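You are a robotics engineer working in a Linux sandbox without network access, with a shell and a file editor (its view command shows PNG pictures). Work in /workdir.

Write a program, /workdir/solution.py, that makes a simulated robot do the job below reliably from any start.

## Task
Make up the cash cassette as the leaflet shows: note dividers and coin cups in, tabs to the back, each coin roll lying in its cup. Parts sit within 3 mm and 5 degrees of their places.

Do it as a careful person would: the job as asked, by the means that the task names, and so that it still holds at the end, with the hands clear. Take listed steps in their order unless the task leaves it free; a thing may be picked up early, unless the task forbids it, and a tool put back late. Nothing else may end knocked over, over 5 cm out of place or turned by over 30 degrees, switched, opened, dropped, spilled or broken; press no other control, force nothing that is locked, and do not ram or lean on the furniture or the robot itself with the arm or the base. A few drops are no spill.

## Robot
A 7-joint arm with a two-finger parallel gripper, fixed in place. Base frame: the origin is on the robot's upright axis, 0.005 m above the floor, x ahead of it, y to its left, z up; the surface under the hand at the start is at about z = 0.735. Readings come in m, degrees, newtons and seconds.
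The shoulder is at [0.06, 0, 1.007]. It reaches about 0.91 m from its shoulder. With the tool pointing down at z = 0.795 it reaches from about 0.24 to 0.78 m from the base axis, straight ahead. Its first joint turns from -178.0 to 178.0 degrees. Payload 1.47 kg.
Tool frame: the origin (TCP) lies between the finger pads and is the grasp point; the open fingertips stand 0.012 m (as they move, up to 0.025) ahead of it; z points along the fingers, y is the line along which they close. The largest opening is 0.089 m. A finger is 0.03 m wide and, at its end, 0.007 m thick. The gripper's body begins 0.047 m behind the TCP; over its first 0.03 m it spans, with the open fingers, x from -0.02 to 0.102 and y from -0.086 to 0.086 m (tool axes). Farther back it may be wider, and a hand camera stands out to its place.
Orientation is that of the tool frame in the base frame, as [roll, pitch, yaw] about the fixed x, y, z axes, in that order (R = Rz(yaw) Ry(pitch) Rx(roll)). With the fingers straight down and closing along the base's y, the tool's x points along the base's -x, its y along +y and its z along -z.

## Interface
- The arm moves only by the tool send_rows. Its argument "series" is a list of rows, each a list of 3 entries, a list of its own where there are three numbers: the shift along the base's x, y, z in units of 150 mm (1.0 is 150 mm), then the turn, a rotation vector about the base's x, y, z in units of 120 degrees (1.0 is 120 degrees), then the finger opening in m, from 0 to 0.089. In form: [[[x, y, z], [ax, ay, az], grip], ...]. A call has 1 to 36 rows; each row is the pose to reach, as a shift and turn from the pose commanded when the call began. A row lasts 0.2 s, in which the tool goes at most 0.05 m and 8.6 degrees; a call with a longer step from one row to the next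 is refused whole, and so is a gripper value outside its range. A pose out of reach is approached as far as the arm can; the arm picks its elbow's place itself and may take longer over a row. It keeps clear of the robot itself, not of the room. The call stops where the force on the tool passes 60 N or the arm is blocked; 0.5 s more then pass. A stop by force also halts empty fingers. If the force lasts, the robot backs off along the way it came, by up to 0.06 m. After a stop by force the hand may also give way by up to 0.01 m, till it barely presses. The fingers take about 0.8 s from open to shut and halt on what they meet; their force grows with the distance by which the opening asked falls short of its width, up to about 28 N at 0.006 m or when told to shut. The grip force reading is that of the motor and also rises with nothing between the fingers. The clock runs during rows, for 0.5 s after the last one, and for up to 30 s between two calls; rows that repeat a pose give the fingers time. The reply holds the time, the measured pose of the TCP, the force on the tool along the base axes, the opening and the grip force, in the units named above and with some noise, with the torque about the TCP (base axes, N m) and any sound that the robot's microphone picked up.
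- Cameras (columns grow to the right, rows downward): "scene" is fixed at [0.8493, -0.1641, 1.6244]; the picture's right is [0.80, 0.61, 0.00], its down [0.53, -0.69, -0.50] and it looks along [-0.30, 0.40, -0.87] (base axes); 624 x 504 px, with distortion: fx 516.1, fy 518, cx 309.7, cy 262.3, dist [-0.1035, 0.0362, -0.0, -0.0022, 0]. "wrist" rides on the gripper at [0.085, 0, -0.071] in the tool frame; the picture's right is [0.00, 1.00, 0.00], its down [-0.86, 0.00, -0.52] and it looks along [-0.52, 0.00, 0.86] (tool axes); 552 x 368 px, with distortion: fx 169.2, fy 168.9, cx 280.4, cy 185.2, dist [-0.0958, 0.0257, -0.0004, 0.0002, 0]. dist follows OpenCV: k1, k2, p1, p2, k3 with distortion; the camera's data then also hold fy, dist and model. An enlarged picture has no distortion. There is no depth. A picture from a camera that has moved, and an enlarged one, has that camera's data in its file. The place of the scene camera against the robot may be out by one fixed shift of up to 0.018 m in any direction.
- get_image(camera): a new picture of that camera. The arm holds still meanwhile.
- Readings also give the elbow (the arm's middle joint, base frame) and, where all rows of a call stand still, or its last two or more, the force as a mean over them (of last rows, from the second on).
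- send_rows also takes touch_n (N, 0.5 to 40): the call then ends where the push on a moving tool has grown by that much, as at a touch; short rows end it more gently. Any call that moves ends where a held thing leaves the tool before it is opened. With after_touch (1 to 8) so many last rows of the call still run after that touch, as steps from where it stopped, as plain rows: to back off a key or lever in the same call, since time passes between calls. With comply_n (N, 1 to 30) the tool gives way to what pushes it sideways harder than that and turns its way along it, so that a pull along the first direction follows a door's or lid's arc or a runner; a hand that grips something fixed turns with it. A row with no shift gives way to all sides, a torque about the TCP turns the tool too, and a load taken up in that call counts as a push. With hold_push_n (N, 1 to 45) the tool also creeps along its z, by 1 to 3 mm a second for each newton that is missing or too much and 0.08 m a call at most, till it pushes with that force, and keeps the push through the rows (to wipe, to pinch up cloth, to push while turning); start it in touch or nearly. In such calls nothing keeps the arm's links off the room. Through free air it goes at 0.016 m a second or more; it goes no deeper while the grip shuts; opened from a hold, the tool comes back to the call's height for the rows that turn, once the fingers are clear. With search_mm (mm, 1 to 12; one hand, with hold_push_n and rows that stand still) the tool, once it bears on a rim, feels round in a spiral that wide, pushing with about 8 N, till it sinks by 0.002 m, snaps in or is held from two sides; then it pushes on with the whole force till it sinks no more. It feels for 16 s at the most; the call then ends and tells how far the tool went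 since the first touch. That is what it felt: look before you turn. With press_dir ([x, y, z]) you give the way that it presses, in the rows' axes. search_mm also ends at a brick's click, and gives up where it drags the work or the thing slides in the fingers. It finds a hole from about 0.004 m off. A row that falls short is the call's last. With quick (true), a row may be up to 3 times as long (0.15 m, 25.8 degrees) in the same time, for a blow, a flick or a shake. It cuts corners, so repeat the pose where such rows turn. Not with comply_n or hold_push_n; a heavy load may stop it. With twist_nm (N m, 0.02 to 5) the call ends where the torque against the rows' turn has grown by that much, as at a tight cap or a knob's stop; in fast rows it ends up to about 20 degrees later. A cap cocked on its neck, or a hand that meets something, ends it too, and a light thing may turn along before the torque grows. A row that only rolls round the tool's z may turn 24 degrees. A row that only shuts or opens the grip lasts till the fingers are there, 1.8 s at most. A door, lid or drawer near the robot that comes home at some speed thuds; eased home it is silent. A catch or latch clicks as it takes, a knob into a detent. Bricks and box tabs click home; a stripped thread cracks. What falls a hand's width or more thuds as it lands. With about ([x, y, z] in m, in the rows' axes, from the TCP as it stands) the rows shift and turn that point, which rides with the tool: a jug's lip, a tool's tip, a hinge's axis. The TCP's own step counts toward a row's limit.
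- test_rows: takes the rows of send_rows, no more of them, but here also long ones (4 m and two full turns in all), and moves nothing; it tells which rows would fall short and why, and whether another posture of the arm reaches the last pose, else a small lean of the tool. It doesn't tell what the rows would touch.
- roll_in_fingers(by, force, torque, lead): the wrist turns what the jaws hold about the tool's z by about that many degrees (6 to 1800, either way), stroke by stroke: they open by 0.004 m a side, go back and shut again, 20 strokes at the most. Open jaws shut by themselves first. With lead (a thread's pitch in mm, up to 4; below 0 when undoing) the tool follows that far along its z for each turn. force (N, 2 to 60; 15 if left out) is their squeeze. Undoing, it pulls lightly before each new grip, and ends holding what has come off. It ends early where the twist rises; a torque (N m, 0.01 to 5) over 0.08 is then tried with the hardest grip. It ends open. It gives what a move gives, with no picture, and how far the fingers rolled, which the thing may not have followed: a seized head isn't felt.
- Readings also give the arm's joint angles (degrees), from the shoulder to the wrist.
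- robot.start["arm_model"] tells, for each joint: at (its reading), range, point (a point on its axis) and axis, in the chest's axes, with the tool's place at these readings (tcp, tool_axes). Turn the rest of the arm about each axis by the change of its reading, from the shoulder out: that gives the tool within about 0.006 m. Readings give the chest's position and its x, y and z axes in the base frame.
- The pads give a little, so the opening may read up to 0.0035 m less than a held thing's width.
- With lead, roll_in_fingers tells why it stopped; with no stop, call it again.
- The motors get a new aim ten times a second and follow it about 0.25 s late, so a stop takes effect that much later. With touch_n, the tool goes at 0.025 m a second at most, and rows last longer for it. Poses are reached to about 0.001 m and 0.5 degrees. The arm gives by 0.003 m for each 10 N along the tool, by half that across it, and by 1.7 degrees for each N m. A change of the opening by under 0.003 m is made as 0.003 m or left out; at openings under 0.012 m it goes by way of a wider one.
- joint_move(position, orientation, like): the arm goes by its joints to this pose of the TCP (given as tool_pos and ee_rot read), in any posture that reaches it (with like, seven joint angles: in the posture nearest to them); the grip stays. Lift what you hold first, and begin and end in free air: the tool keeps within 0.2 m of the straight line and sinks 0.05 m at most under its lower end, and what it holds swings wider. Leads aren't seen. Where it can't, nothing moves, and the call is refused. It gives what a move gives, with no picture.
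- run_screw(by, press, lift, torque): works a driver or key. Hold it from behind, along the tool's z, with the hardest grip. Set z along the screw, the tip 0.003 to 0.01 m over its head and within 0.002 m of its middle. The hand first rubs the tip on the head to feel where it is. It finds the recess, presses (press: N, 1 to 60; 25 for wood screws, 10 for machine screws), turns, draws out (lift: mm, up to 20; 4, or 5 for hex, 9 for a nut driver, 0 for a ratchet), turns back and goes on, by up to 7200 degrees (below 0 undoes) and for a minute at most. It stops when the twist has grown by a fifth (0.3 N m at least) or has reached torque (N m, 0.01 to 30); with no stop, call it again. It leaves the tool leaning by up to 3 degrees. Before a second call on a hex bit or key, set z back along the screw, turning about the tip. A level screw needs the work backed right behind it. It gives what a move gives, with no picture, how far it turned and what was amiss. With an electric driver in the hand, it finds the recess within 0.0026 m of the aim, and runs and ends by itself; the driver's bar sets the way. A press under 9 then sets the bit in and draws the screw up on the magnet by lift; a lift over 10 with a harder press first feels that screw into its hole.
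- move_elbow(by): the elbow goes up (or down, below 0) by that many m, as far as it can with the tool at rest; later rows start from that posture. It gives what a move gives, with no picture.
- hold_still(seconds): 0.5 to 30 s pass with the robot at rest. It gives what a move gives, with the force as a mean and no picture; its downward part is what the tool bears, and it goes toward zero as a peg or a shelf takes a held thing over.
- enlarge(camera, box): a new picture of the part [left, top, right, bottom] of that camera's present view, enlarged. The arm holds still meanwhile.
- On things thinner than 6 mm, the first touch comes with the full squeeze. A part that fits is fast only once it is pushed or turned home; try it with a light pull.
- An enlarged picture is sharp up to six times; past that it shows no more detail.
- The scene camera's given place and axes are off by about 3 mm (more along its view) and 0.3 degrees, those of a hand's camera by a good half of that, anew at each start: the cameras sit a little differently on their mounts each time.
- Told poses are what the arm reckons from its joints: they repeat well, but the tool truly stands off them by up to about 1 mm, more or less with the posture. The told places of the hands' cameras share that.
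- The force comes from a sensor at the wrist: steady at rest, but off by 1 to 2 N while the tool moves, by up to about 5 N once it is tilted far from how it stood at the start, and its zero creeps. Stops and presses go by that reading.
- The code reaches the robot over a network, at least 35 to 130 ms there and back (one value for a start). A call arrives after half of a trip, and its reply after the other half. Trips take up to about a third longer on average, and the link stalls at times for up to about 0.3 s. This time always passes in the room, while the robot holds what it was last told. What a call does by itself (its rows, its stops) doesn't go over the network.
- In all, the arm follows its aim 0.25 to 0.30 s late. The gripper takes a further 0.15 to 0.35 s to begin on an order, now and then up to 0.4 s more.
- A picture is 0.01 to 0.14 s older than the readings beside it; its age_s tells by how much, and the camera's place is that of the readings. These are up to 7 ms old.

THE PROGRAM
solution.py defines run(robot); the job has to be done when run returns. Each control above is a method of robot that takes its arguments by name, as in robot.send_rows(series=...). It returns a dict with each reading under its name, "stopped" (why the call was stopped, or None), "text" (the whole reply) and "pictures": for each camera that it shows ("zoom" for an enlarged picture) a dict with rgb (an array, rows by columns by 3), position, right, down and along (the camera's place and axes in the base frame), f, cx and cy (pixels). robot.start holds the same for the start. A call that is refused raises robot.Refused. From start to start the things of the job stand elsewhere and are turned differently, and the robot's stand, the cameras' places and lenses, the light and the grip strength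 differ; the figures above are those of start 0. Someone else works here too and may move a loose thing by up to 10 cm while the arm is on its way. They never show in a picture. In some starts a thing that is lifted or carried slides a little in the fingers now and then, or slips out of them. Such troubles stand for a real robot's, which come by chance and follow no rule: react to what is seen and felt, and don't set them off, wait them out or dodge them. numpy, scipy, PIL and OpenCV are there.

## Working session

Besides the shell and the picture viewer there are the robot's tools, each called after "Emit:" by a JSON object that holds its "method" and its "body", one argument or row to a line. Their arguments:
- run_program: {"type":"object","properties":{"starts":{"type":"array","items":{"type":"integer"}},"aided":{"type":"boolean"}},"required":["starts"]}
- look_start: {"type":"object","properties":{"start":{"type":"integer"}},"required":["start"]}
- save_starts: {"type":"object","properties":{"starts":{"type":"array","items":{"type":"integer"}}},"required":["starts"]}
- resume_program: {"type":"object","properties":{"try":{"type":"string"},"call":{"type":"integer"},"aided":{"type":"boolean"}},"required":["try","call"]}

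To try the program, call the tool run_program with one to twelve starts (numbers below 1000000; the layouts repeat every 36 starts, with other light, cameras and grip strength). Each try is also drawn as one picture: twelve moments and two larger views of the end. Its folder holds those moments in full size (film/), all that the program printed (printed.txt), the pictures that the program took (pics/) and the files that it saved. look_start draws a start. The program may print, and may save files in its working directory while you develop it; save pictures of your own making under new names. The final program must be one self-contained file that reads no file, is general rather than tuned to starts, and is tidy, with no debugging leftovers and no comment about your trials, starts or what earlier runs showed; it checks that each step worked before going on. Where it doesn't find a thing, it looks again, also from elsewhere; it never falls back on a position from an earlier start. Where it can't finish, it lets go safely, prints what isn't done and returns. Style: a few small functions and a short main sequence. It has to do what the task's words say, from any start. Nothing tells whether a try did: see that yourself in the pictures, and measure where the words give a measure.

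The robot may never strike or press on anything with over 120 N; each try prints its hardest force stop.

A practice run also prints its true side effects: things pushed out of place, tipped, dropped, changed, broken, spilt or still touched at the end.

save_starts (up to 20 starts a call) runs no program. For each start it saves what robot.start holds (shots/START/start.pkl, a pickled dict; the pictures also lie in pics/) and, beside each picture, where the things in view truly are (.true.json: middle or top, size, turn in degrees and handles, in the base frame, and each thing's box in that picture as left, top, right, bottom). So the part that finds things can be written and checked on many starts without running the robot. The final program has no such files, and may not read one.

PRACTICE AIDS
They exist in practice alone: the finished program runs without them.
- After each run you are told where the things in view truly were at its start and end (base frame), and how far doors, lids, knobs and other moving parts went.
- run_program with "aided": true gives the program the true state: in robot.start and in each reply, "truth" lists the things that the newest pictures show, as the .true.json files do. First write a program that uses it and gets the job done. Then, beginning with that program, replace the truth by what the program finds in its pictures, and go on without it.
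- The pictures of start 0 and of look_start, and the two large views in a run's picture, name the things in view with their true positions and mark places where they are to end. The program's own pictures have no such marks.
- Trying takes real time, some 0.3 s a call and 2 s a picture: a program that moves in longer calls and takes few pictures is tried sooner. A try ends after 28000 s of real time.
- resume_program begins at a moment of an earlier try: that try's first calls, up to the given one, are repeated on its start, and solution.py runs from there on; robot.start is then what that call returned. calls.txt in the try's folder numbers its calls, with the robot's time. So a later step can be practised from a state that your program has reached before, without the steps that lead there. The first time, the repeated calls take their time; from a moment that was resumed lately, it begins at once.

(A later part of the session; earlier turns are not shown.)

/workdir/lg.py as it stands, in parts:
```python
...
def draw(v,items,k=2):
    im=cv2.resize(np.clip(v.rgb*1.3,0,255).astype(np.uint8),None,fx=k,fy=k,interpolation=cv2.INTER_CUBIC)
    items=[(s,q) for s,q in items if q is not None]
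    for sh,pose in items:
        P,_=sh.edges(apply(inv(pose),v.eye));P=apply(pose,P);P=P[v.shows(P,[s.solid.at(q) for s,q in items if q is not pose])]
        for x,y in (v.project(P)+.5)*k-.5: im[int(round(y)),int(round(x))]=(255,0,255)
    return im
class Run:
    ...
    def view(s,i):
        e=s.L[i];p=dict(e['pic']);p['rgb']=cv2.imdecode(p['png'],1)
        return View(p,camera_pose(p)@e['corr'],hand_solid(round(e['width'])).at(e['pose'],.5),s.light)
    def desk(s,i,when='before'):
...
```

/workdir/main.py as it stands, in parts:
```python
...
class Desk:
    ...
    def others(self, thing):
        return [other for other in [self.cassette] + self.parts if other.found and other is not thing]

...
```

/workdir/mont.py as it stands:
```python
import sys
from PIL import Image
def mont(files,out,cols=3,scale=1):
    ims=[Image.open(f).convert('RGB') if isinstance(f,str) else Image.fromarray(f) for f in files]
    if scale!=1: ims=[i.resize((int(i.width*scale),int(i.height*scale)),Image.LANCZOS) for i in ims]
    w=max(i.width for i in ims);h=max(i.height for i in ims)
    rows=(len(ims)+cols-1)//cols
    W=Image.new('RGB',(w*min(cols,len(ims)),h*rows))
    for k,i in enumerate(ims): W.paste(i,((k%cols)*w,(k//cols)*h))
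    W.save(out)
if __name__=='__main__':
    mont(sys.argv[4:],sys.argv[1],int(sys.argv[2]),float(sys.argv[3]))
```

```bash
cd /workdir && sed -n 900,1320p main.py
```

```text
        return part in self.dividers and not any(close_to(pose, slot, 8, 8) for slot in self.slots + self.seats(part))

    def behind_leaflet(self, pose):
        x, y, _ = apply(inv(self.leaflet), pose[:3, 3])
        return y > 20 and abs(x) < 200 + y / 3

    def note(self, thing, match):
        """Take over a fair match. The cassette takes along what sits in it."""
        thing.found = match.fair()
        if thing.found:
            riders = [part for part in self.parts if thing is self.cassette and self.near_seat(part, part.pose, 20, 20)]
            for part in riders:
                part.pose = match.pose @ inv(thing.pose) @ part.pose
            thing.pose = match.pose

    def match(self, thing, pose, views, freedom, **options):
        shape, others = thing.shape, self.others(thing)
        for part in filter(self.seated, self.parts if thing is self.cassette else []):
            shape = shape.plus(part.shape, part.seats[0])
            others.remove(part)
        pose, support = fit(shape, pose, views, freedom, [other.solid(0.7) for other in others], **options)
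        if thing is self.cassette:
            return Match(pose, support, 1.0)
        body = shape.solid.at(pose)
        room = min(body.gap(self.cassette.solid(), 0), body.corners()[:, 2].min() - self.table)
        if self.in_cup(thing, pose) or self.behind_leaflet(pose):
            return Match(pose)
        return Match(shape.tidy(pose), support * ramp(room, -8, -4), prominence(thing, pose, views, others))

    def rematch(self, thing, pose, views, freedom=RESTING, search=ABOUT_Z, **options):
        """A match right at this pose, unless one a little way off is clearly better."""
        near, far = (self.match(thing, pose, views, freedom, searches=[search] * count, **options) for count in (0, 2))
        return far if far.merit() > 1.05 * near.merit() else near

    def best_match(self, thing, guesses, views, freedom):
        """Try the guesses and their lookalikes till one is beyond doubt."""
        best = Match(thing.pose)
        for guess in guesses:
            best = max(best, *(self.match(thing, guess @ change, views, freedom, searches=[ABOUT_Z] * 2)
                               for change in thing.shape.lookalikes))
            if best.sure():
                break
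        return best

    def patch(self, thing, view):
        """The thing's colour in a picture, but for where other things account for it."""
        alike = [other.solid(2) for other in self.others(thing) if other.resembles(thing)]
        return view.likeness(thing.colour) * ~view.silhouette(Solid.join([view.hand] + alike))

    def guesses(self, thing, views):
        """Upright poses on the patches of the thing's colour, the likeliest first."""
        found = [guess for view in views
                 for guess in upright_guesses(thing.shape, view, self.patch(thing, view), self.table + thing.rest)]
        return [pose for pose, _ in sorted(found, key=lambda guess: -guess[1])[:8]]

    def match_tumbled(self, part, near, views):
        """The best match in any orientation."""
        screens = [other.solid() for other in self.others(part)]
        patches = [self.patch(part, view) - np.where(view.silhouette(Solid.join([view.hand] + screens)), 0.15, 0.4)
                   for view in views]
        guesses = tumbled_guesses(part.shape, views, np.float32(patches), near[:3, 3], self.table)
        guesses += [shift(z=6) @ near @ turn(x, y) for x, y in ((0, 0), (12, 0), (-12, 0), (0, 20), (0, -20))]
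        searches = [ABOUT_Y, ABOUT_X, ABOUT_Z] * 2
        return max(self.match(part, guess, views, LOOSE, axes=guess[:3, :3], searches=searches) for guess in guesses)

    def track(self, views, but):
        """Follow the things that all the views show, and note which of them are gone."""
        for thing in [self.cassette] + [part for part in self.parts if not self.near_seat(part, part.pose, 25, 20)]:
            if thing is but or not thing.found:
                continue
            blockers = [other.solid() for other in self.others(thing)]
            outlines = [apply(thing.pose, thing.shape.edges(apply(inv(thing.pose), view.eye))[0]) for view in views]
            shown = min(view.shows(points, blockers).mean() for view, points in zip(views, outlines))
            if shown > (0.2 if thing is self.cassette else 0.7):
                match = self.match(thing, thing.pose, views, RESTING)
                self.note(thing, match if match.sure() else self.rematch(thing, thing.pose, views))

    def make_ready(self):
        """Raise the hand over the things, and unwind the wrist if need be."""
        self.arm.rise_to(self.table + (220 if self.arm.twisted() else CLEAR_HEIGHT))
        if self.arm.twisted():
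            self.arm.swing_to(self.arm.looking_down(self.middle @ shift(0, -100, 330)))

    def overview(self):
        self.arm.opening = 89
        ahead = shift(*SHOULDER[:2], self.middle[2, 3]) @ turn(z=bearing(self.middle[:3, 3] - SHOULDER) - 90)
        spots = (-300, 400), (-150, 620), (170, 620), (320, 400)
        return [self.arm.look_from(ahead @ shift(x, y, 350)) for x, y in spots]

    def look_at(self, pose, aside, beyond):
        """A close picture of a place, from as near the spot asked for as the arm and the leaflet allow."""
        self.make_ready()
        self.arm.opening = 89
        for y in sorted(range(-400, 200, 10), key=lambda y: abs(y - beyond)):
            lean = np.clip(-np.degrees(np.arctan2(y, 240)) - 16, -35, 15)
            eye = at_height(facing_out(pose[:3, 3]), self.table + 240) @ shift(aside, y) @ turn(x=lean)
            if in_reach(self.arm.looking_down(eye), margin=25) and (inv(self.leaflet) @ eye)[1, 3] < -50:
                return self.arm.look_from(eye)
        raise Hopeless("it is out of reach")

    def examine(self, thing, guess):
        """Look for a thing from two sides of a guess, and from two more if that leaves a doubt."""
        freedom = RESTING if thing is self.cassette else LOOSE
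        views = [self.look_at(guess, aside, -70) for aside in (-90, 90)]
        self.track(views, but=thing)
        match = max(self.match(thing, guess, views, freedom), self.best_match(thing, [guess], views, freedom))
        if not match.sure() or self.fallen(thing, match.pose):
            views += [self.look_at(guess, 0, beyond) for beyond in (70, -170)]
            guesses = [match.pose] + self.guesses(thing, views)
            match = self.best_match(thing, guesses, views, freedom)
            for near in [guess] + guesses[:2]:
                if not match.sure() and thing is not self.cassette:
                    match = max(match, self.match_tumbled(thing, near, views))
        if self.fallen(thing, match.pose):
            match = max(self.rematch(thing, match.pose @ turn(x=angle), views, LOOSE, ABOUT_X, axes=match.pose[:3, :3])
                        for angle in (0, 90, 180, 270))
        self.note(thing, match)
        return thing.found

    def look_into_cup(self, roll):
        view = self.look_at(self.seats(roll)[0], 0, 0)
        self.track([view], but=roll)
        pose = roll_in_cup(roll.shape, self.seats(roll)[0], view, 51 * self.scale)
        roll.found = self.cassette.found and pose is not None
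        if roll.found:
            roll.pose = pose
        return roll.found

    def locate(self, thing):
        """Look for a thing where it was, and failing that wherever an overview shows its colour."""
        return (self.in_cup(thing, thing.pose) and self.look_into_cup(thing)
                or self.examine(thing, thing.pose)
                or thing in self.rolls and self.look_into_cup(thing)
                or any(self.examine(thing, guess) for guess in self.guesses(thing, self.overview())[:3]))

    def inspect(self, part):
        """Measure a part from close by, and find whatever else has turned out to be moved."""
        if not self.cassette.found:
            self.locate(self.cassette)
        expected = self.others(part)
        self.locate(part)
        for thing in expected:
            if not thing.found:
                self.locate(thing)
        for thing in (self.cassette, part):
            if not thing.found:
                raise Hopeless(f"the {thing.name} is not in sight")


# ---------------------------------------------------------------- planning

@dataclass
class Plan:
    """How to take a part and where to; drop is how far over its goal the fingers have to let go.
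    It is final if the goal is the part's seat."""
    grasp: Grasp
    opening: float
    goal: np.ndarray
    drop: float
    cost: float
    final: bool


def release_opening(grasp):
    return max(12.5, grasp.width + 3.4)


def doubt(part, grasp):
    """The grasp's cost, raised for each one like it that has failed."""
    return grasp.cost + 4 * sum(close_to(grasp.tool, miss.tool, 15, 25) for miss in part.misses)


def plan_move(desk, part, start, goals, final):
    """The plan whose grasp has the most room both at the start and at one of the goals, or None."""
    best, others = None, desk.obstacles(but=part)
    everything = Solid.join([others, part.shape.solid.at(start)])
    drops, margin = np.arange(0.5, 26 if part in desk.rolls else 7), 1 if final else 3
    for cost, grasp in sorted(((doubt(part, grasp), grasp) for grasp in part.grasps), key=lambda pair: pair[0]):
        tool = start @ grasp.tool
        if best and cost >= best.cost or not in_reach(tool):
            continue
        openings = np.clip(grasp.width + np.array([4, 6, 9, 12, 16]), 12.5, 89)
        room, opening = max((hand_solid(o).at(tool).gap(everything, 6), o) for o in openings)
        room = min(room, hand_solid(grasp.width).at(tool).gap(others, 6))
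        for goal in goals:
            if room > (0.5 if part in desk.dividers else -2) and in_reach(goal @ grasp.tool):
                drop = least_lift([hand_solid(release_opening(grasp)).at(goal @ grasp.tool)], others, margin, drops)
                total = np.inf if drop is None else cost + (6 - room) ** 2 / 5 + drop / 5
                if total < (best.cost if best else np.inf):
                    best = Plan(grasp, opening, goal, drop, total, final)
    return best


def plan_step(desk, part, start, stands):
    """A move to the part's seat, or else to a stand from which there is a way on by ever better ones; or None."""
    if plan := plan_move(desk, part, start, desk.seats(part), final=True):
        return plan
    plans = []
    for rank, goals in enumerate(stands):
        while plan := plan_move(desk, part, start, goals, final=False):
            if onward := plan_step(desk, part, plan.goal, stands[:rank]):
                plan.cost += onward.cost
                plans.append(plan)
                break
            goals = [goal for goal in goals if goal is not plan.goal]
    return min(plans, key=lambda plan: plan.cost, default=None)


def plan_drag(desk, part):
    """The shortest free slide that gives room to grasp a part."""
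    others, stands = desk.obstacles(but=part), desk.stands(part)
    overlap = part.solid().gap(others, 0)
    for distance in (12, 24, 40, 60):
        slides = [distance * (desk.cassette.pose @ turn(z=angle))[:3, 0] for angle in range(0, 360, 45)]
        free = [slide for slide in slides
                if min(part.solid().at(shift(*t * slide)).gap(others, 0) for t in np.linspace(0, 1, 8)) > overlap - 1.5]
        plans = [(plan.cost, slide) for slide in free if (plan := plan_step(desk, part, shift(*slide) @ part.pose, stands))]
        if plans:
            return min(plans, key=lambda pair: pair[0])[1]
    raise Hopeless("there is no room to grasp it")


# ---------------------------------------------------------------- the job

def travel(arm, desk, stops, load=None):
    """Go up, over everything by way of the stops, and stay above the last one."""
    moving = Solid.join([hand_solid(round(arm.width) if load else arm.opening)] + ([load] if load else []))
    level = [at_height(pose, desk.table) for pose in (arm.aim, *stops)]
    swept = [moving.at(pose) for a, b in chain(*level) for pose in [a] + between(a, b, 20)]
    height = desk.table + (least_lift(swept, desk.obstacles(), 20, range(30 if load else CLEAR_HEIGHT, 250, 5)) or 250)
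    way = [at_height(pose, height) for pose in level]
    if arm.aim[2, 3] < height:
        arm.move(way[0], step=12 if load else 40)
    arm.move(*way[1:], step=28 if load else 40)


def check_hold(arm, grasp):
    if not grasp.width - min(3.5, 0.6 * grasp.width) < arm.width < grasp.width + 3:
        raise Trouble("it is not between the fingers")


def check_unmoved(arm, desk, part):
    views = [arm.picture(NEAR)]
    if part in desk.dividers:
        match = desk.match(part, part.pose, views, ACROSS, axes=arm.pose[:3, :3])
        there = match.prominence > 0.2
    else:
        match = desk.rematch(part, part.pose, views)
        there = match.fair()
    if not there or not close_to(match.pose, part.pose, 3, 4):
        raise Trouble("it has been moved")


def pick(arm, desk, part, plan):
    """Come down to just above the part, see that it is still there, grip it and draw it out."""
    tool = part.pose @ plan.grasp.tool
    way_out = unit([0, 0, 1] - tool[2, 1] * tool[:3, 1])
    hover = shift(*way_out * (plan.grasp.depth + 8)) @ tool
    desk.make_ready()
    arm.opening = plan.opening
    travel(arm, desk, [hover])
    blocked = arm.creep(hover) > 3
    check_unmoved(arm, desk, part)
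    part.misses += (plan.grasp,)
    if blocked or arm.creep(tool, step=3) > 3:
        raise Trouble("the fingers met something on the way down")
    arm.grip(plan.grasp.width - 10 if plan.grasp.width > 30 else 0)
    check_hold(arm, plan.grasp)
    part.found, part.misses = False, ()
    arm.move(hover, step=10)


def take_aim(arm, desk, part, plan):
    """See how the part sits in the fingers and where the cassette is; returns the tool's aim for the goal."""
    check_hold(arm, plan.grasp)
    view, goal, pose = arm.picture(NEAR), plan.goal, arm.pose @ inv(plan.grasp.tool)
    if part in desk.cups:
        pose = desk.rematch(part, pose, [view], HELD, ABOUT_Y, axes=arm.pose[:3, :3]).pose
    else:
        pose = desk.match(part, pose, [view], ACROSS, axes=arm.pose[:3, :3]).pose
    if plan.final:
        view.hand = Solid.join([view.hand, part.shape.solid.at(pose, 0.7)])
        desk.note(desk.cassette, desk.rematch(desk.cassette, desk.cassette.pose, [view]))
        goal = min(desk.seats(part), key=lambda seat: norm(turn_between(seat, plan.goal)))
    return goal @ inv(pose) @ arm.aim


def lower(arm, z, slack):
    """Go down to this height, and on after a touch that only guides the part; returns how far above it that ended."""
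    for attempt in range(3):
        before, short = arm.aim[2, 3] - z, arm.creep(at_height(arm.aim, z), step=2.5)
        if short < slack or before - short < 1:
            break
    return short


def set_down(arm, desk, part, plan):
    """Aim and lower the part till it goes in. The camera sees a divider edge on, so one that stops short is tried
    further forward and back; standing it on the middle wall shows how far down it has slid in the fingers."""
    above, slack = arm.aim[2, 3], max(3, 7 - plan.drop)
    for forward in (0.7, ON_MIDDLE_WALL, 0.7, 3.5, -2) if plan.grasp.edge_on else (0, 0):
        aim = shift(*-forward * desk.cassette.pose[:3, 1]) @ take_aim(arm, desk, part, plan)
        if not desk.cassette.found:
            break
        arm.move(at_height(aim, above))
        short = lower(arm, aim[2, 3] + plan.drop, slack)
        if short < slack or not plan.final:
            return True
        if forward == ON_MIDDLE_WALL:
            slack = max(slack, short - 12)
        arm.rise_to(above)
    return False


def carry(arm, desk, part, plan):
    """Take the part to the plan's goal, or back to where it was if it doesn't go in there."""
    origin, load = part.pose @ plan.grasp.tool, part.shape.solid.at(inv(plan.grasp.tool))
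    stops = [plan.goal @ plan.grasp.tool]
    if plan.final and part not in desk.cups:
        stops.insert(0, shift(*-115 * desk.cassette.pose[:3, 1]) @ stops[0])
    travel(arm, desk, stops, load)
    entry = least_lift([part.shape.solid.at(plan.goal)], desk.obstacles(), 3, range(0, 90, 2)) or 0
    arm.creep(shift(z=max(entry, plan.drop) + 5) @ stops[-1])
    if not set_down(arm, desk, part, plan):
        travel(arm, desk, stops[:-1] + [origin], load)
        lower(arm, origin[2, 3], 7)
        arm.grip(release_opening(plan.grasp))
        raise Trouble("it does not go in")
    check_hold(arm, plan.grasp)
    arm.grip(release_opening(plan.grasp))
    part.pose, part.found = plan.goal, True


def let_go(arm, desk):
    """Lower whatever is in the fingers till it rests on something, and open them."""
    if arm.width > arm.opening + 1:
        arm.creep(at_height(arm.aim, desk.table + 15), step=2)
        arm.grip(max(arm.width + 6, 12.5))


def stroke(arm, desk, part, spot, opening, shifts):
    """Press the fingertips lightly on a spot of the part, and take them through these shifts from there."""
    others = desk.obstacles(but=part)
    touches = sorted(pinches(spot, opening, 0, (0,), 0, 0), key=lambda touch: touch.cost)
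    tool = min((touch.tool for touch in touches),
               key=lambda tool: (not in_reach(tool, margin=5), hand_solid(opening).at(tool).gap(others) < -3))
    desk.make_ready()
    arm.grip(opening)
    travel(arm, desk, [tool])
    arm.creep(shift(z=12) @ tool)
    if not 0.5 < arm.creep(shift(z=-7) @ tool, step=1, touch=3) < 14:
        raise Trouble("the fingertips do not find its top")
    way = [shift(*step - np.array([0, 0, 5])) @ arm.aim for step in [np.zeros(3), *shifts]]
    arm.follow(arm.way(way + [shift(z=12) @ way[-1]], 2))


def drag_clear(arm, desk, part):
    part.drags += 1
    if part.drags % 4 == 0:
        raise Hopeless("there is no room to grasp it")
    slide, middle = plan_drag(desk, part), part.pose[:3, 3]
    above = middle + [0, 0, 100]
    top = above + (middle - above) * part.solid().depth(middle[None], above)
    stroke(arm, desk, part, facing_out(top), 0, [slide + 2 * unit(slide)])


def centre_roll(arm, desk, roll):
    """Slide a roll to the middle of its cup. The fingertips straddle a thick roll. Deep in the cup, on a thin one,
    there is room only for shut fingers, which rub it to and fro so that it slides rather than rolls."""
    seat, radius = desk.seats(roll)[0], roll.shape.half[0]
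    offset = apply(inv(seat), roll.pose[:3, 3]) * [1, 1, 0]
    if radius > 11 * desk.scale:
        opening, places = 12.5, [-2 * unit(offset)]
    else:
        opening, places = 0, [(x, -4 * (-1) ** k, 0) for k, x in enumerate(np.linspace(offset[0], 0, 6))] + [(0, -1, 0)]
    stroke(arm, desk, roll, seat @ shift(*offset[:2], radius), opening, (places - offset) @ seat[:3, :3].T)


def move_part(arm, desk, part):
    plan = plan_step(desk, part, part.pose, desk.stands(part))
    if not plan:
        return drag_clear(arm, desk, part)
    try:
        pick(arm, desk, part, plan)
        carry(arm, desk, part, plan)
    finally:
        let_go(arm, desk)
        if not part.found:
            part.pose = at_height(arm.pose @ inv(plan.grasp.tool), part.pose[2, 3])


def install(arm, desk, part, attempts=10):
    """Look at the part and move it, till it is seen to sit in its place."""
    for attempt in range(attempts + 1):
        try:
            desk.inspect(part)
            if desk.seated(part) or attempt == attempts:
                return
            (centre_roll if desk.in_cup(part, part.pose) else move_part)(arm, desk, part)
        except Hopeless as trouble:
            return print(f"{part.name}: {trouble}")
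        except (Trouble, arm.robot.Refused) as trouble:
            print(f"{part.name}: {trouble}")


def run(robot):
    arm = Arm(robot)
    try:
        desk = Desk(arm)
    except (Trouble, robot.Refused) as trouble:
        return print(f"Nothing is done: {trouble}")
    cup_of = dict(zip(desk.rolls, desk.cups))
    for part in desk.parts * 2:
        if not desk.seated(part) and (part not in cup_of or desk.seated(cup_of[part])):
            install(arm, desk, part)
    arm.rise_to(desk.table + 220)
    left = [part.name for part in desk.parts if not desk.seated(part)]
    print("Not done: " + ", ".join(left) if left else "The cassette is made up.")
```

```bash
cd /workdir && cat harness.py lg.py build.sh sm.py ed.py; cat t19.py; ls runs | tail -12
```

```text
# ======================= dev harness
import pickle, time, traceback
np.set_printoptions(precision=1, suppress=True, linewidth=220)
_LOG = []
_S = {}
def _rel(a, b):
    d = inv(a) @ b
    return np.r_[d[:3, 3], Rotation.from_matrix(d[:3, :3]).as_rotvec(degrees=True)]
def _state():
    d = _S.get("desk")
    if d is None or not hasattr(d, "parts"): return None
    return {t.name: (None if t.pose is None else t.pose.copy(), t.found) for t in [d.cassette] + d.parts}
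class _Robot:
    def __init__(s, r): s.r = r; s.start = r.start; s.Refused = r.Refused; s.n = 0
    def __getattr__(s, k):
        def f(**kw):
            s.n += 1
            if _LOG and "after" not in _LOG[-1]: _LOG[-1]["after"] = _state()
            r = getattr(s.r, k)(**kw); s.last = r
            if "tool_pos" in r:
                _S["clock"] = r["clock"]
                print(f"  #{s.n} {k} n={len(kw.get('series', []))} {'T' if 'touch_n' in kw else ''} t={r['clock']} p={np.array(r['tool_pos'])*1000} F={r['contact_force']} M={r['ft_torque']} g={r['gripper_width']*1000:.1f} q={np.round(r['joint angles']).astype(int)}", r["stopped"] or "")
                extra = [l for l in r["text"].splitlines() if any(w in l.lower() for w in ("sound", "reach", "thud", "left", "slip", "click", "heard"))]
                if extra: print("    TEXT", extra)
            return r
        return f
def _wrap(owner, name, before=None, after=None):
    old = owner[name] if isinstance(owner, dict) else getattr(owner, name)
    def new(*a, **k):
        b = before(*a, **k) if before else None
        r = old(*a, **k)
        if after: after(r, b, *a, **k)
        return r
    if isinstance(owner, dict): owner[name] = new
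    else: setattr(owner, name, new)
def _pic(v, b, arm, *a):
    p = dict(arm.robot.last["pictures"]["zoom"]); p["png"] = cv2.imencode(".png", p.pop("rgb"))[1]
    d = _S.get("desk")
    _LOG.append(dict(pic=p, pose=arm.pose, aim=arm.aim, width=arm.width, corr=arm.correction, truth=arm.robot.last.get("truth"), before=_state(),
                     call=arm.robot.n, part=_S.get("part"), clock=_S.get("clock")))
    print(f"  #{arm.robot.n} PIC {len(_LOG)-1} pose-aim {np.r_[arm.pose[:3,3]-arm.aim[:3,3], turn_between(arm.aim, arm.pose)]}")
_wrap(Arm, "picture", after=_pic)
_wrap(Desk, "__init__", before=lambda d, *a: _S.update(desk=d), after=lambda r, b, d, *a: print("DESK", d.scale, d.table, d.arm.correction[:3, 3], d.arm.light.grey, d.arm.light.table, "missing", [p.name for p in d.parts if not p.found]))
def _ms(m): return f"{m.support:.2f}/{m.prominence:.2f}"
def _note(d, thing, m):
    if not hasattr(d, "fixed"): return
    e = _rel(thing.pose, m.pose)
    if not _S.get("tracking"): print(f"      note {thing.name} {_ms(m)} {e}", "LOST" * (not m.fair()), "UNSURE" * (not m.sure()))
    elif not m.sure() or abs(e).max() > 2 or thing.name == "cassette": print(f"      track {thing.name} {_ms(m)} {e}", "LOST" * (not m.fair()))
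_wrap(Desk, "note", before=_note)
def _match(m, b, d, thing, pose, views, freedom, **k):
    if len(views) == 1 and thing is not d.cassette:
        print(f"      {'hover' if thing.found else 'held'} {_ms(m)} {_rel(pose, m.pose)}"); _LOG[-1]["match"] = (thing.name, pose, m.pose)
_wrap(Desk, "match", after=_match)
_wrap(Desk, "match_tumbled", after=lambda m, b, d, p, *a: print(f"      tumbled {p.name} {_ms(m)} {_rel(d.middle, m.pose)}"))
_wrap(Desk, "examine", before=lambda d, t, g: (print(f"  EXAMINE {t.name} {_rel(d.middle, g)}"), _S.setdefault("exam", []).append((len(_LOG), t.name, g))))
_wrap(Desk, "track", before=lambda *a, **k: _S.update(tracking=1), after=lambda *a, **k: _S.update(tracking=0))
def _plan(arm, d, part, p):
    t = p.grasp.tool
    print(f"  PLAN {part.name} at {(inv(d.middle) @ part.pose)[:3, 3]} up {np.round(part.pose[2, :3], 2).tolist()} to {(inv(d.middle) @ p.goal)[:3, 3]} up {np.round(p.goal[2, :3]).astype(int)} tilt {np.degrees(np.arccos([-(q @ t)[2, 2] for q in (part.pose, p.goal)])).round()} tcp {t[:3, 3]} z {np.round(t[:3, 2], 2).tolist()} w {p.grasp.width:.1f} open {p.opening:.1f} drop {p.drop} cost {p.cost:.1f}")
_wrap(globals(), "pick", before=_plan)
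_wrap(globals(), "plan_drag", after=lambda r, b, d, p: print(f"{p.name}: drag", r @ d.middle[:3, :2]))
_wrap(globals(), "lower", after=lambda r, b, a, z, s: r > 1 and print(f"{_S['part']}: short {r:.1f}"))
_wrap(globals(), "install", before=lambda a, d, p: (_S.update(part=p.name), print("== ", p.name, _S.get("clock"))),
      after=lambda r, b, a, d, p: print("RESULT", p.name, d.seated(p), min((_rel(s, p.pose) for s in d.seats(p)), key=norm) if p.found else None))
_wrap(Arm, "follow", after=lambda r, b, arm, *a, **k: r and print(f"        err {np.r_[arm.pose[:3,3]-arm.aim[:3,3], turn_between(arm.aim, arm.pose)]}"))
_W = {'2 euro':'two euro','1 euro':'one euro','50 cent':'fifty cent','20 cent':'twenty cent','10 cent':'ten cent','5 cent':'five cent','2 cent':'two cent','1 cent':'one cent'}
def _incup(r, b, d, p):
    T = {t["name"]: np.array(t["centre"]) * 1000 for t in d.arm.robot.last.get("truth") or []}; n = _W[p.name[:-5]]
    true = (T[n + " coin roll"] - T[n + " coin cup"]) @ d.cassette.pose[:3, :2] if n + " coin roll" in T and n + " coin cup" in T else None
    print("INCUP", p.name, r, _rel(d.seats(p)[0], p.pose)[:2], "true", true)
_wrap(Desk, "look_into_cup", after=_incup)
def _truth(arm, word): return [(t["name"], t["centre"], t["yaw"], t["tilt"]) for t in arm.robot.last.get("truth") or [] if word in t["name"]]
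_run = run
def run(robot):
    t = time.process_time()
    try: _run(_Robot(robot))
    except Exception: print("CRASH", traceback.format_exc())
    d = _S.get("desk")
    pickle.dump(dict(log=_LOG, end=_state(), exam=_S.get("exam"), **{k: getattr(d, k, None) for k in ("scale", "table", "middle", "cup_places", "slots")}, light=vars(d.arm.light) if d else None, fixed=[(x.centres, x.axes, x.halves) for x in getattr(d, "fixed", [])]), open("log.pkl", "wb"))
    print("END cpu", round(time.process_time() - t), "clock", _S.get("clock"))
    print("\n" * 3000)
from main import *
import main,pickle,glob,sys,time
from mont import mont
np.set_printoptions(precision=1,suppress=True,linewidth=220)
def rel(a,b):
    d=inv(a)@b;return np.r_[d[:3,3],Rotation.from_matrix(d[:3,:3]).as_rotvec(degrees=True)]
def draw(v,items,k=2):
    im=cv2.resize(np.clip(v.rgb*1.3,0,255).astype(np.uint8),None,fx=k,fy=k,interpolation=cv2.INTER_CUBIC)
    items=[(s,q) for s,q in items if q is not None]
    for sh,pose in items:
        P,_=sh.edges(apply(inv(pose),v.eye));P=apply(pose,P);P=P[v.shows(P,[s.solid.at(q) for s,q in items if q is not pose])]
        for x,y in (v.project(P)+.5)*k-.5: im[int(round(y)),int(round(x))]=(255,0,255)
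    return im
class Run:
    def __init__(s,name):
        s.dir=sorted(glob.glob(f'runs/*{name}'))[-1];s.d=pickle.load(open(s.dir+'/log.pkl','rb'));s.L=s.d['log']
        s.light=Light();vars(s.light).update(s.d['light'])
    def view(s,i):
        e=s.L[i];p=dict(e['pic']);p['rgb']=cv2.imdecode(p['png'],1)
        return View(p,camera_pose(p)@e['corr'],hand_solid(round(e['width'])).at(e['pose'],.5),s.light)
    def desk(s,i,when='before'):
        d=Desk.__new__(Desk);d.scale,d.table,d.middle=s.d['scale'],s.d['table'],s.d['middle']
        d.cassette=Thing('cassette','black',cassette_shape(d.scale),30*d.scale);d.dividers,d.cups,d.rolls=make_parts(d.scale);d.parts=d.dividers+d.cups+d.rolls
        st=s.L[i].get(when) or s.d['end'];d.held=None
        for t in [d.cassette]+d.parts:
            t.pose,t.found=st[t.name]
        d.cup_places=s.d.get('cup_places',[]);f=next(e for e in s.L if e['before'])['before'];d.slots=s.d.get('slots') or [f[p.name][0] for p in d.dividers];d.leaflet=d.middle@shift(y=100*d.scale)@turn(x=-18)
        d.by={t.name:t for t in [d.cassette]+d.parts}
        d.fixed=[Solid(*x) for x in s.d.get('fixed',[])];return d
    def show(s,idx,cols=3,k=1,over=True,out='v/a.png'):
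        ims=[]
        for i in idx:
            d=s.desk(i,'after');m=s.L[i].get('match');im=draw(s.view(i),[(t.shape,t.pose) for t in d.others(None)]+([(d.by[m[0]].shape,m[2])] if m and not d.by[m[0]].found else []) if over else [],k)
            cv2.putText(im,f"{i} #{s.L[i]['call']}",(3,14),0,.5,(255,255,0));ims.append(im)
        mont(ims,out,cols)
    def truth(s,i,word):
        return [(t['name'],t['centre'],t['yaw'],t['tilt'],t['foot_top_z']) for t in s.L[i]['truth'] if word in t['name']]
if __name__=='__main__':
    Run(sys.argv[1]).show([int(a) for a in sys.argv[2].split(',')],*[eval(a) for a in sys.argv[3:]])
cat main.py harness.py $1 > solution.py && python3 -c "import solution"
import sys,glob,re
for f in sorted(glob.glob(f'runs/{sys.argv[1]}*/printed.txt')):
    print('#####',f[5:-12]);part='~';ev=[];pic=0
    for l in open(f):
        l=l.strip()
        if l.startswith('=='): part=l[3:].rsplit(' ',1)[0].strip();ev=[]
        elif ' PIC ' in l: pic=l.split()[2]
        elif l.startswith('TEXT'): ev.append(f'[{call}]'+('SLIP' if 'left the tool' in l else re.sub(r'.*\(row \d+: ','',l)[:34]))
        elif l.startswith('#'):
            call=l.split()[0]
            if 'stopped' in l and 'left the' not in l: ev.append(f'[{call}]'+('touch' if 'as was asked' in l else l[l.index('stopped'):][:50]));ev[-1]=re.sub(r'\[#(\d+)\]touch',r'T\1',ev[-1])
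        elif 'LOST' in l or 'UNSURE' in l and not re.search(r' 0\.(7|6[5-9])',l[:l.index('/')]): ev.append(f'p{pic} '+('lost ' if 'LOST' in l else 'unsure ')+l[:l.index('[')-1].replace(part,'it'))
        elif l.startswith(('held','hover')):
            v=[float(x) for x in re.findall(r'-?\d+\.\d*',l)]
            if v[0]<.6 and not(l.startswith('held') and 'cup' not in part) or max(map(abs,v[2:]))>2.5: ev.append(f'p{pic} '+re.sub(' +',' ',l))
        elif l.startswith('PLAN'):
            a,u,b,w,t=[[float(x) for x in re.findall(r'-?\d+\.?\d*(?:e[-+]\d+)?',g)] for g in re.findall(r'\[(.*?)\]',l)[:5]]
            if u[2]<.95 or w[2]<.5 or abs(b[0])>200 or abs(b[1])>80: ev.append('p%s(%.0f,%.0f,%.0f n%.2f)>%s%.0f/%.0f c%.0f'%(pic,*a,abs(u[0]),'F' if w[0] else 'S' if w[1] else 'U',*t,float(l.split()[-1])))
        elif l.startswith('INCUP'): ev.append(re.sub(' +',' ',l[len(part)+7:]).replace('True ','').replace('[ ','[').replace(' true ','t'))
        elif l.startswith('RESULT'):
            if any(not re.match(r'\[[-\d. ]*\]t|T\d|SHORT [0-5]\.',e) for e in ev) or len(ev)>5 or 'True' not in l: print(' ',part if 'True' in l else re.sub(' +',' ',l[7:]),'|','; '.join(ev).replace('tNone','')[:int(sys.argv[2]) if len(sys.argv)>2 else 400])
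            ev=[]
        elif part and l.startswith(part+':'): ev.append(l[len(part)+2:][:26].upper().replace('THE ARM WAS STOPPED ON ITS','STOP').replace('IT IS NOT BETWEEN THE FING','MISSED').replace('THE FINGERS MET SOMETHING ','MET').replace('IT HAS BEEN ',''))
        elif l.startswith(('CRASH','Not done','END','FINAL','The cassette')) or l.startswith('DESK') and '[]' not in l: print(' ',l[:150],*ev);ev=[]
class Ed:
    def __init__(s,f='main.py'): s.f=f;s.s=open(f).read()
    def __call__(s,a,b):
        assert s.s.count(a)>=1,a
        s.s=s.s.replace(a,b);open(s.f,'w').write(s.s)
    def span(s,a,z,b):
        i=s.s.index(a);j=s.s.index(z,i) if z else len(s.s);s.s=s.s[:i]+b+s.s[j:];open(s.f,'w').write(s.s)
from lg import *
ims=[]
for a in sys.argv[1:]:
    r,i=a.split(':');i=int(i);R=Run(r);d=R.desk(i,'after');p=d.by[R.L[i]['part']];v=R.view(i)
    im=draw(v,[(t.shape,t.pose) for t in (p,)],1);c=v.project(p.pose[:3,3]).astype(int)
    im=np.pad(im,((150,150),(150,150),(0,0)))[c[1]+50:c[1]+250,c[0]+30:c[0]+270].copy();cv2.putText(im,a[9:],(3,14),0,.5,(255,255,0));ims.append(im)
    print(a,p.found,rel(d.cassette.pose,p.pose)[:3],p.pose[2,:3].round(2).tolist())
mont(ims,'v/a.png',4)
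019_start52
019_start53
019_start55
019_start56
020_start100
020_start101
020_start102
020_start103
020_start104
020_start105
020_start106
020_start107
```

```bash
cd /workdir && export OMP_NUM_THREADS=1 && python3 lg.py 020_start103 2,3,4,5 2 1 && python3 -c "
import cv2;print(cv2.imread('v/a.png').shape)"; python3 sm.py 020 600
```

```text
(744, 1104, 3)
##### 020_start100
  1 cent cup | p68 hover 0.87/0.44 [-0. -3.7 0. -0. -0. -0.1]
  The cassette is made up.
  END cpu 31 clock 716.3
##### 020_start101
  50 cent cup | p39 held 0.55/0.82 [-0.1 0.3 2.4 1.6 -0. -0.2]; p39 held 0.85/0.94 [ 0. -0.3 -4.9 0.1 -0. -0.2]
  5 cent cup | [#211]SLIP; STOP; p60 held 0.47/0.85 [-0. 0.1 3.4 0.6 -0. -0.2]; p60 held 0.86/0.99 [ 0.1 -0.2 -4.5 0.5 0. -0.2]
  50 cent roll | p88 hover 0.04/0.00 [-0.5 0.1 0. 0. -0. 1.5]; p88 hover 0.10/0.00 [-4.3 -4.7 -0. 0. 0. -5.6]; MOVED; [4.8 0.2]; T364; [-0.3 0.5]
  The cassette is made up.
  END cpu 38 clock 834.3
##### 020_start102
  The cassette is made up.
  END cpu 38 clock 791.7
##### 020_start103
  DESK 0.9303020506167725 743.7494300290681 [-0.4  1.   2.7] [38.7 41.7 44.4] 0.3212797 missing ['note divider 3'] p5 unsure note note divider 1 0.59/0.74 p5 unsure note note divider 2 0.57/0.72 p5 lost note note divider 3 0.54/0.73 p5 unsure note 20 cent cup 0.64/0.94 p5 unsure note 10 cent cup 0.61/0.92
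  note divider 3 False [96.8 -0.3 0. -0.4 2.7 0.2] | DRAG [-24.   -0.1]; T82; p25 lost track cassette 0.46/1.00; DRAG [-24.   -0.5]; T111; p33 lost track cassette 0.47/1.00; DRAG [-24.   -0.9]; T141; THERE IS NO ROOM TO GRASP 
  2 euro cup | p45(-263,38,13 n0.00)>U30/30 c1
  50 cent cup | T223; MET
  20 cent cup | [#268]SLIP; STOP; [#290]SLIP; STOP; p82 held 0.73/0.89 [ 0. -0. 1.2 -2.9 0. 0.1]
  10 cent cup | p91 hover 0.16/-0.01 [ 0.5 0.4 0. 0. -0. -0.9]; p91 hover 0.16/-0.04 [ 0.5 -1.3 0. 0. -0. -0.8]; MOVED
  2 euro roll | p123(9,-242,11 n0.00)>U1/0 c4; p125 unsure note cassette 0.58/1.00; [4.5 -2.1]; T468; [-1.8 0.6]
  1 euro roll | p132 hover 0.50/0.96 [-2. -0.2 -0.1 -0.1 -0. 1.9]; p132 hover 0.50/0.96 [-2. -0.2 -0.1 -0.1 -0. 1.9]; [-0.5 -1.1]
  50 cent roll | p137 hover 0.00/0.98 [-0.2 0.1 -0. 0. 0. -0. ]; p137 hover 0.00/0.98 [-0.2 0.1 -0. 0. 0. -0. ]; p137 hover 0.00/0.98 [-0.2 0.1 -0. 0. 0. -0. ]; p137 lost track note divider 3 0.00/0.98; [4.2 0.3]; T527; p142 hover 0.00/0.97 [ 0. 0. 0. 0. -0. 0.]; p142 hover 0.00/0.97 [ 0. 0. 0. 0. -0. 0.]; p142 hover 0.00/0.97 [ 0. 0. 0. 0. -0. 0.]; p142 lost track note divider 3 0.00/0.97; [-1.5 0.1]
  note divider 3 False [95.4 -0.9 0.7 -0.9 5.3 -0.5] | DRAG [-24.   -0.9]; T683; DRAG [-24.   -1.2]; T700; DRAG [-24.   -1.5]; T719; THE FINGERTIPS DO NOT FIND; THERE IS NO ROOM TO GRASP 
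  Not done: note divider 3
  END cpu 150 clock 1295.1
##### 020_start104
  note divider 3 | T77; T78; SHORT 7.6; T82; T83; SHORT 25.6; T88; SHORT 6.1
  50 cent roll | [#332]SLIP; STOP; [-4.8 -0.2]; T359; [2. 0.5]
  1 cent roll | p117 hover 0.74/0.89 [-0.4 4.9 0. 0. 0. 0.2]; [3.8 0.7]; T491; [0.7 -1.5]
  The cassette is made up.
  END cpu 35 clock 879.1
##### 020_start105
  DESK 0.995756286263215 734.5842467015881 [ 1.2 -0.2  0.6] [37.9 38.1 38.6] 0.31268695 missing ['note divider 3'] p5 unsure note note divider 1 0.58/0.76 p5 unsure note note divider 2 0.58/0.74 p5 lost note note divider 3 0.54/0.75 p5 unsure note 2 euro cup 0.62/0.88
  note divider 1 | T29; T30; SHORT 48.3; T34; T35; SHORT 22.1; T39; T40; SHORT 48.9
  note divider 3 False [202.1 -0.5 0.6 -0.6 -2.5 0.2] | DRAG [ 8.5 -8.5]; T102; DRAG [-24.   0.]; T118; DRAG [-24.   0.]; T135; THERE IS NO ROOM TO GRASP 
  50 cent cup | p60 lost note cassette 0.54/1.00; IT DOES NOT GO IN; p68 held 0.39/0.92 [-0.8 0. -0.6 0. 2.5 -0.1]; p68 held 0.80/0.96 [ 0. -0.1 -6. -0. -2.4 0.1]; p68 unsure note cassette 0.63/1.00
  10 cent cup | p82 held 0.57/0.83 [-0. -0.4 0.3 -2.2 -0.1 -0.2]; p82 held 0.80/0.91 [-0. -1.1 -5. 1.2 -0.1 -0.2]
  5 cent cup | p94 unsure note it 0.63/0.93
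  2 euro roll | p114 unsure note cassette 0.61/1.00; p115 hover 0.55/0.64 [-0.2 1.4 -0. -0. -0. 2.5]; p115 hover 0.55/0.64 [-0.2 1.4 -0. -0. -0. 2.5]; p115 hover 0.54/0.75 [ 3.3 0.2 0. -0. -0. 3.3]; [0.2 -1.2]
  1 euro roll | [#437]SLIP; STOP; p122 unsure note cassette 0.63/1.00; p123 hover 0.72/0.68 [-0.4 -3.6 -0. -0. -0. 0.2]; [0.8 -1.3]
  50 cent roll | p127 unsure note cassette 0.59/1.00; p128 hover 0.70/0.70 [-0. -3.1 -0. -0. -0. 0.3]; [0.8 -0.6]
  20 cent roll | p132 unsure note cassette 0.60/1.00; p133 hover 0.85/0.86 [-0.4 0.5 -0. -0. 0. 2.8]; [0.5 -1.4]
  10 cent roll | p137 unsure note cassette 0.64/1.00; [-1.7 -1.3]; T527; [0.5 -0.6]
  1 cent roll | p155 hover 0.02/0.00 [ 0.3 0.8 0. 0. -0. -2. ]; p155 hover 0.02/0.00 [ 0.5 2.2 -0. -0. -0. -3.3]; MOVED; p160 hover 0.43/0.85 [-0.6 -0.6 -0. 0. -0. 0.8]; p160 hover 0.53/0.88 [-1.3 -5.7 -0.3 0. 0. -0.4]; MOVED; [4.5 0.8]; T635; [0.5 -1.2]
  note divider 3 False [203.4 -0.1 0.9 -1.1 3.5 -0.1] | p170 unsure note it 0.60/0.95; DRAG [24.  0.]; T655; DRAG [24. -0.]; T672; DRAG [-24.   0.]; T689; THE FINGERTIPS DO NOT FIND; THERE IS NO ROOM TO GRASP 
  Not done: note divider 3
  END cpu 161 clock 1257.4
##### 020_start106
  note divider 1 | p7 lost track 20 cent roll 0.36/0.41; p11 unsure note 20 cent roll 0.61/0.47
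  50 cent cup | p41 lost track 20 cent roll 0.54/0.53; p45 unsure note 20 cent roll 0.62/0.59
  20 cent cup | p52 hover 0.04/-0.14 [-0.2 2.7 -0. -0. 0. 0.1]; p52 hover 0.13/-0.28 [-9.2 -5.6 -0.1 0. -0. -2.6]; MOVED; T218
  1 cent cup | p80 lost track 20 cent roll 0.48/0.56; p84 unsure note 20 cent roll 0.64/0.59; T326; T327; SHORT 11.5; T331; T332; SHORT 12.9; IT DOES NOT GO IN; T356; T357; SHORT 12.6; T361
  2 euro roll | p99 hover 0.60/0.67 [ 3.3 -0.7 -0. -0. -0. 3.2]; [0.3 -1.8]
  1 euro roll | p104 hover 0.68/0.62 [ 3.9 -1.2 0. -0. -0. 4.5]; [-4.2 -0.7]; T412; p105 hover 0.68/0.63 [ 3.8 -1.1 0. -0. -0. 4.3]; [3.2 1.5]; T420; p106 hover 0.66/0.64 [ 3.2 -0.8 0. -0. -0. 4.2]; [-0.8 -1.7]
  20 cent roll False [-458. -47.5 -13.4 0.1 -0. -4.3] | p115 unsure note it 0.63/0.58; DRAG [-40.   -0.1]; T458; DRAG [-40.   -0.1]; T478; p123 unsure note it 0.58/0.59; DRAG [-40.   -0.1]; T494; THERE IS NO ROOM TO GRASP 
  5 cent roll | [-4. -0.3]; T554; [-4.7 -0.3]; T564; [2. -3.]; T574; [-0.2 -0.3]
  1 cent roll False [292.7 151.9 -8.5 -0.3 -0. -3.7] | T612; MET; T621; MET; T630; MET; T639; MET; T648; MET; T657; MET; T666; MET; T675; MET; T684; MET; T693; MET
  20 cent roll False [-456.8 -46.2 -11.9 -0.2 -0. -4.2] | p183 lost note it 0.54/0.59; False [457.5 47.7]; p192 unsure note it 0.62/0.54; DRAG [-40.   -0.1]; T732; p196 unsure note it 0.56/0.59; DRAG [-40.   -0.1]; T752; p200 unsure note it 0.64/0.59; DRAG [-40.   -0.1]; T768; p204 lost note it 0.55/0.60; False [457.4 47.9]; p213 unsure note it 0.63/0.55; THERE IS NO ROOM TO GRASP 
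  1 cent roll | T809; MET; T818; MET; T827; MET; T836; MET; [2. -0.3]
  Not done: 20 cent roll
  END cpu 122 clock 1541.6
##### 020_start107
  note divider 2 | [#50]SLIP; STOP; p18(68,-36,19 n0.96)>U50/24 c13; [#65]SLIP; STOP; p23(68,-36,19 n0.96)>U50/24 c13
  1 cent cup | p79 held 0.44/0.96 [ 0. -0.3 -1.1 -3. -0. 0. ]; p79 held 0.89/0.96 [ 0. -0.6 -4.4 1.1 0. -0. ]
  1 cent roll | [#495]SLIP; STOP; [0.3 -0.4]
  The cassette is made up.
  END cpu 45 clock 886.6
```

View /workdir/v/a.png

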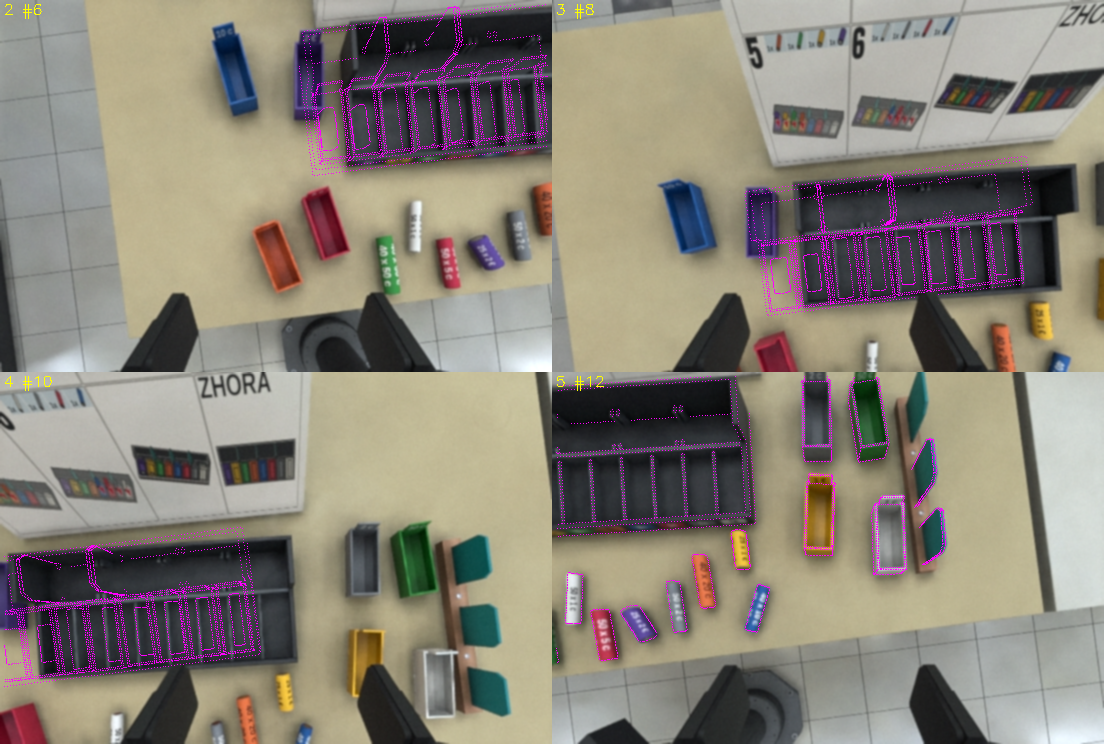

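```bash
cd /workdir && export OMP_NUM_THREADS=1 && cat > t21.py <<'EOF'
from lg import *
R=Run(sys.argv[1]);d=R.desk(5,'after')
ims=[draw(R.view(i),[(t.shape,t.pose) for t in d.others(None)],1) for i in (2,3,4,5)]
mont(ims,'v/a.png',2)
EOF
python3 t21.py 020_start106; grep -n "note " runs/020_start106/printed.txt | head -22
```

```text
18:      note note divider 1 0.81/0.75 [ 423.4 -176.2   36.9   -0.    -0.   175.1]  
19:      note note divider 2 0.75/0.75 [430.2 -81.8  36.9   0.   -0.  174.5]  
20:      note note divider 3 0.75/0.75 [437.5  13.5  36.9   0.    0.  174.7]  UNSURE
21:      note 2 euro cup 0.73/0.90 [-251.    28.5   14.2    0.     0.    -1.4]  UNSURE
22:      note 1 euro cup 0.73/0.94 [ 268.5 -123.4   14.2    0.    -0.     4.6]  UNSURE
23:      note 50 cent cup 0.74/0.92 [363.2  18.5  14.2  -0.   -0.  -11.9]  UNSURE
24:      note 20 cent cup 0.69/0.95 [-293.   -97.9   14.2   -0.     0.   -22. ]  UNSURE
25:      note 10 cent cup 0.70/0.93 [-383.3   26.1   14.2   -0.     0.    -9. ]  UNSURE
26:      note 5 cent cup 0.66/0.94 [-383.4 -127.6   14.2    0.     0.   -21.8]  UNSURE
27:      note 2 cent cup 0.87/0.76 [ 341.4 -134.7   14.2    0.    -0.   -11.3]  
28:      note 1 cent cup 0.73/0.60 [289.2   0.3  14.2  -0.   -0.   -7.7]  UNSURE
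29:      note 2 euro roll 1.00/0.72 [ -39.  -218.8   12.3   -0.    -0.   157.2]  
30:      note 1 euro roll 0.99/0.83 [ 145.4 -208.5   11.2    0.     0.   167.3]  
31:      note 50 cent roll 0.78/0.54 [-206.9 -184.8   11.7    0.     0.   162.5]  
32:      note 20 cent roll 0.99/0.92 [  94.5 -174.8   10.8    0.    -0.  -173.1]  
33:      note 10 cent roll 0.86/0.62 [ 196.7 -212.4    9.6    0.    -0.  -166.4]  
34:      note 5 cent roll 0.75/0.64 [430.4  15.3  10.2   0.    0.  175.2]  
35:      note 2 cent roll 0.75/0.80 [  44.  -171.2    9.1   -0.     0.  -179.3]  
36:      note 1 cent roll 0.77/0.72 [-122.7 -185.6    7.9   -0.    -0.   176.5]  
38:==  note divider 1 18.4
39:  EXAMINE note divider 1 [ 423.4 -176.2   36.9   -0.    -0.   175.1]
47:      note note divider 1 0.91/0.78 [-0.5  1.2 -0.2 -0.8  0.2  1.1]  
```

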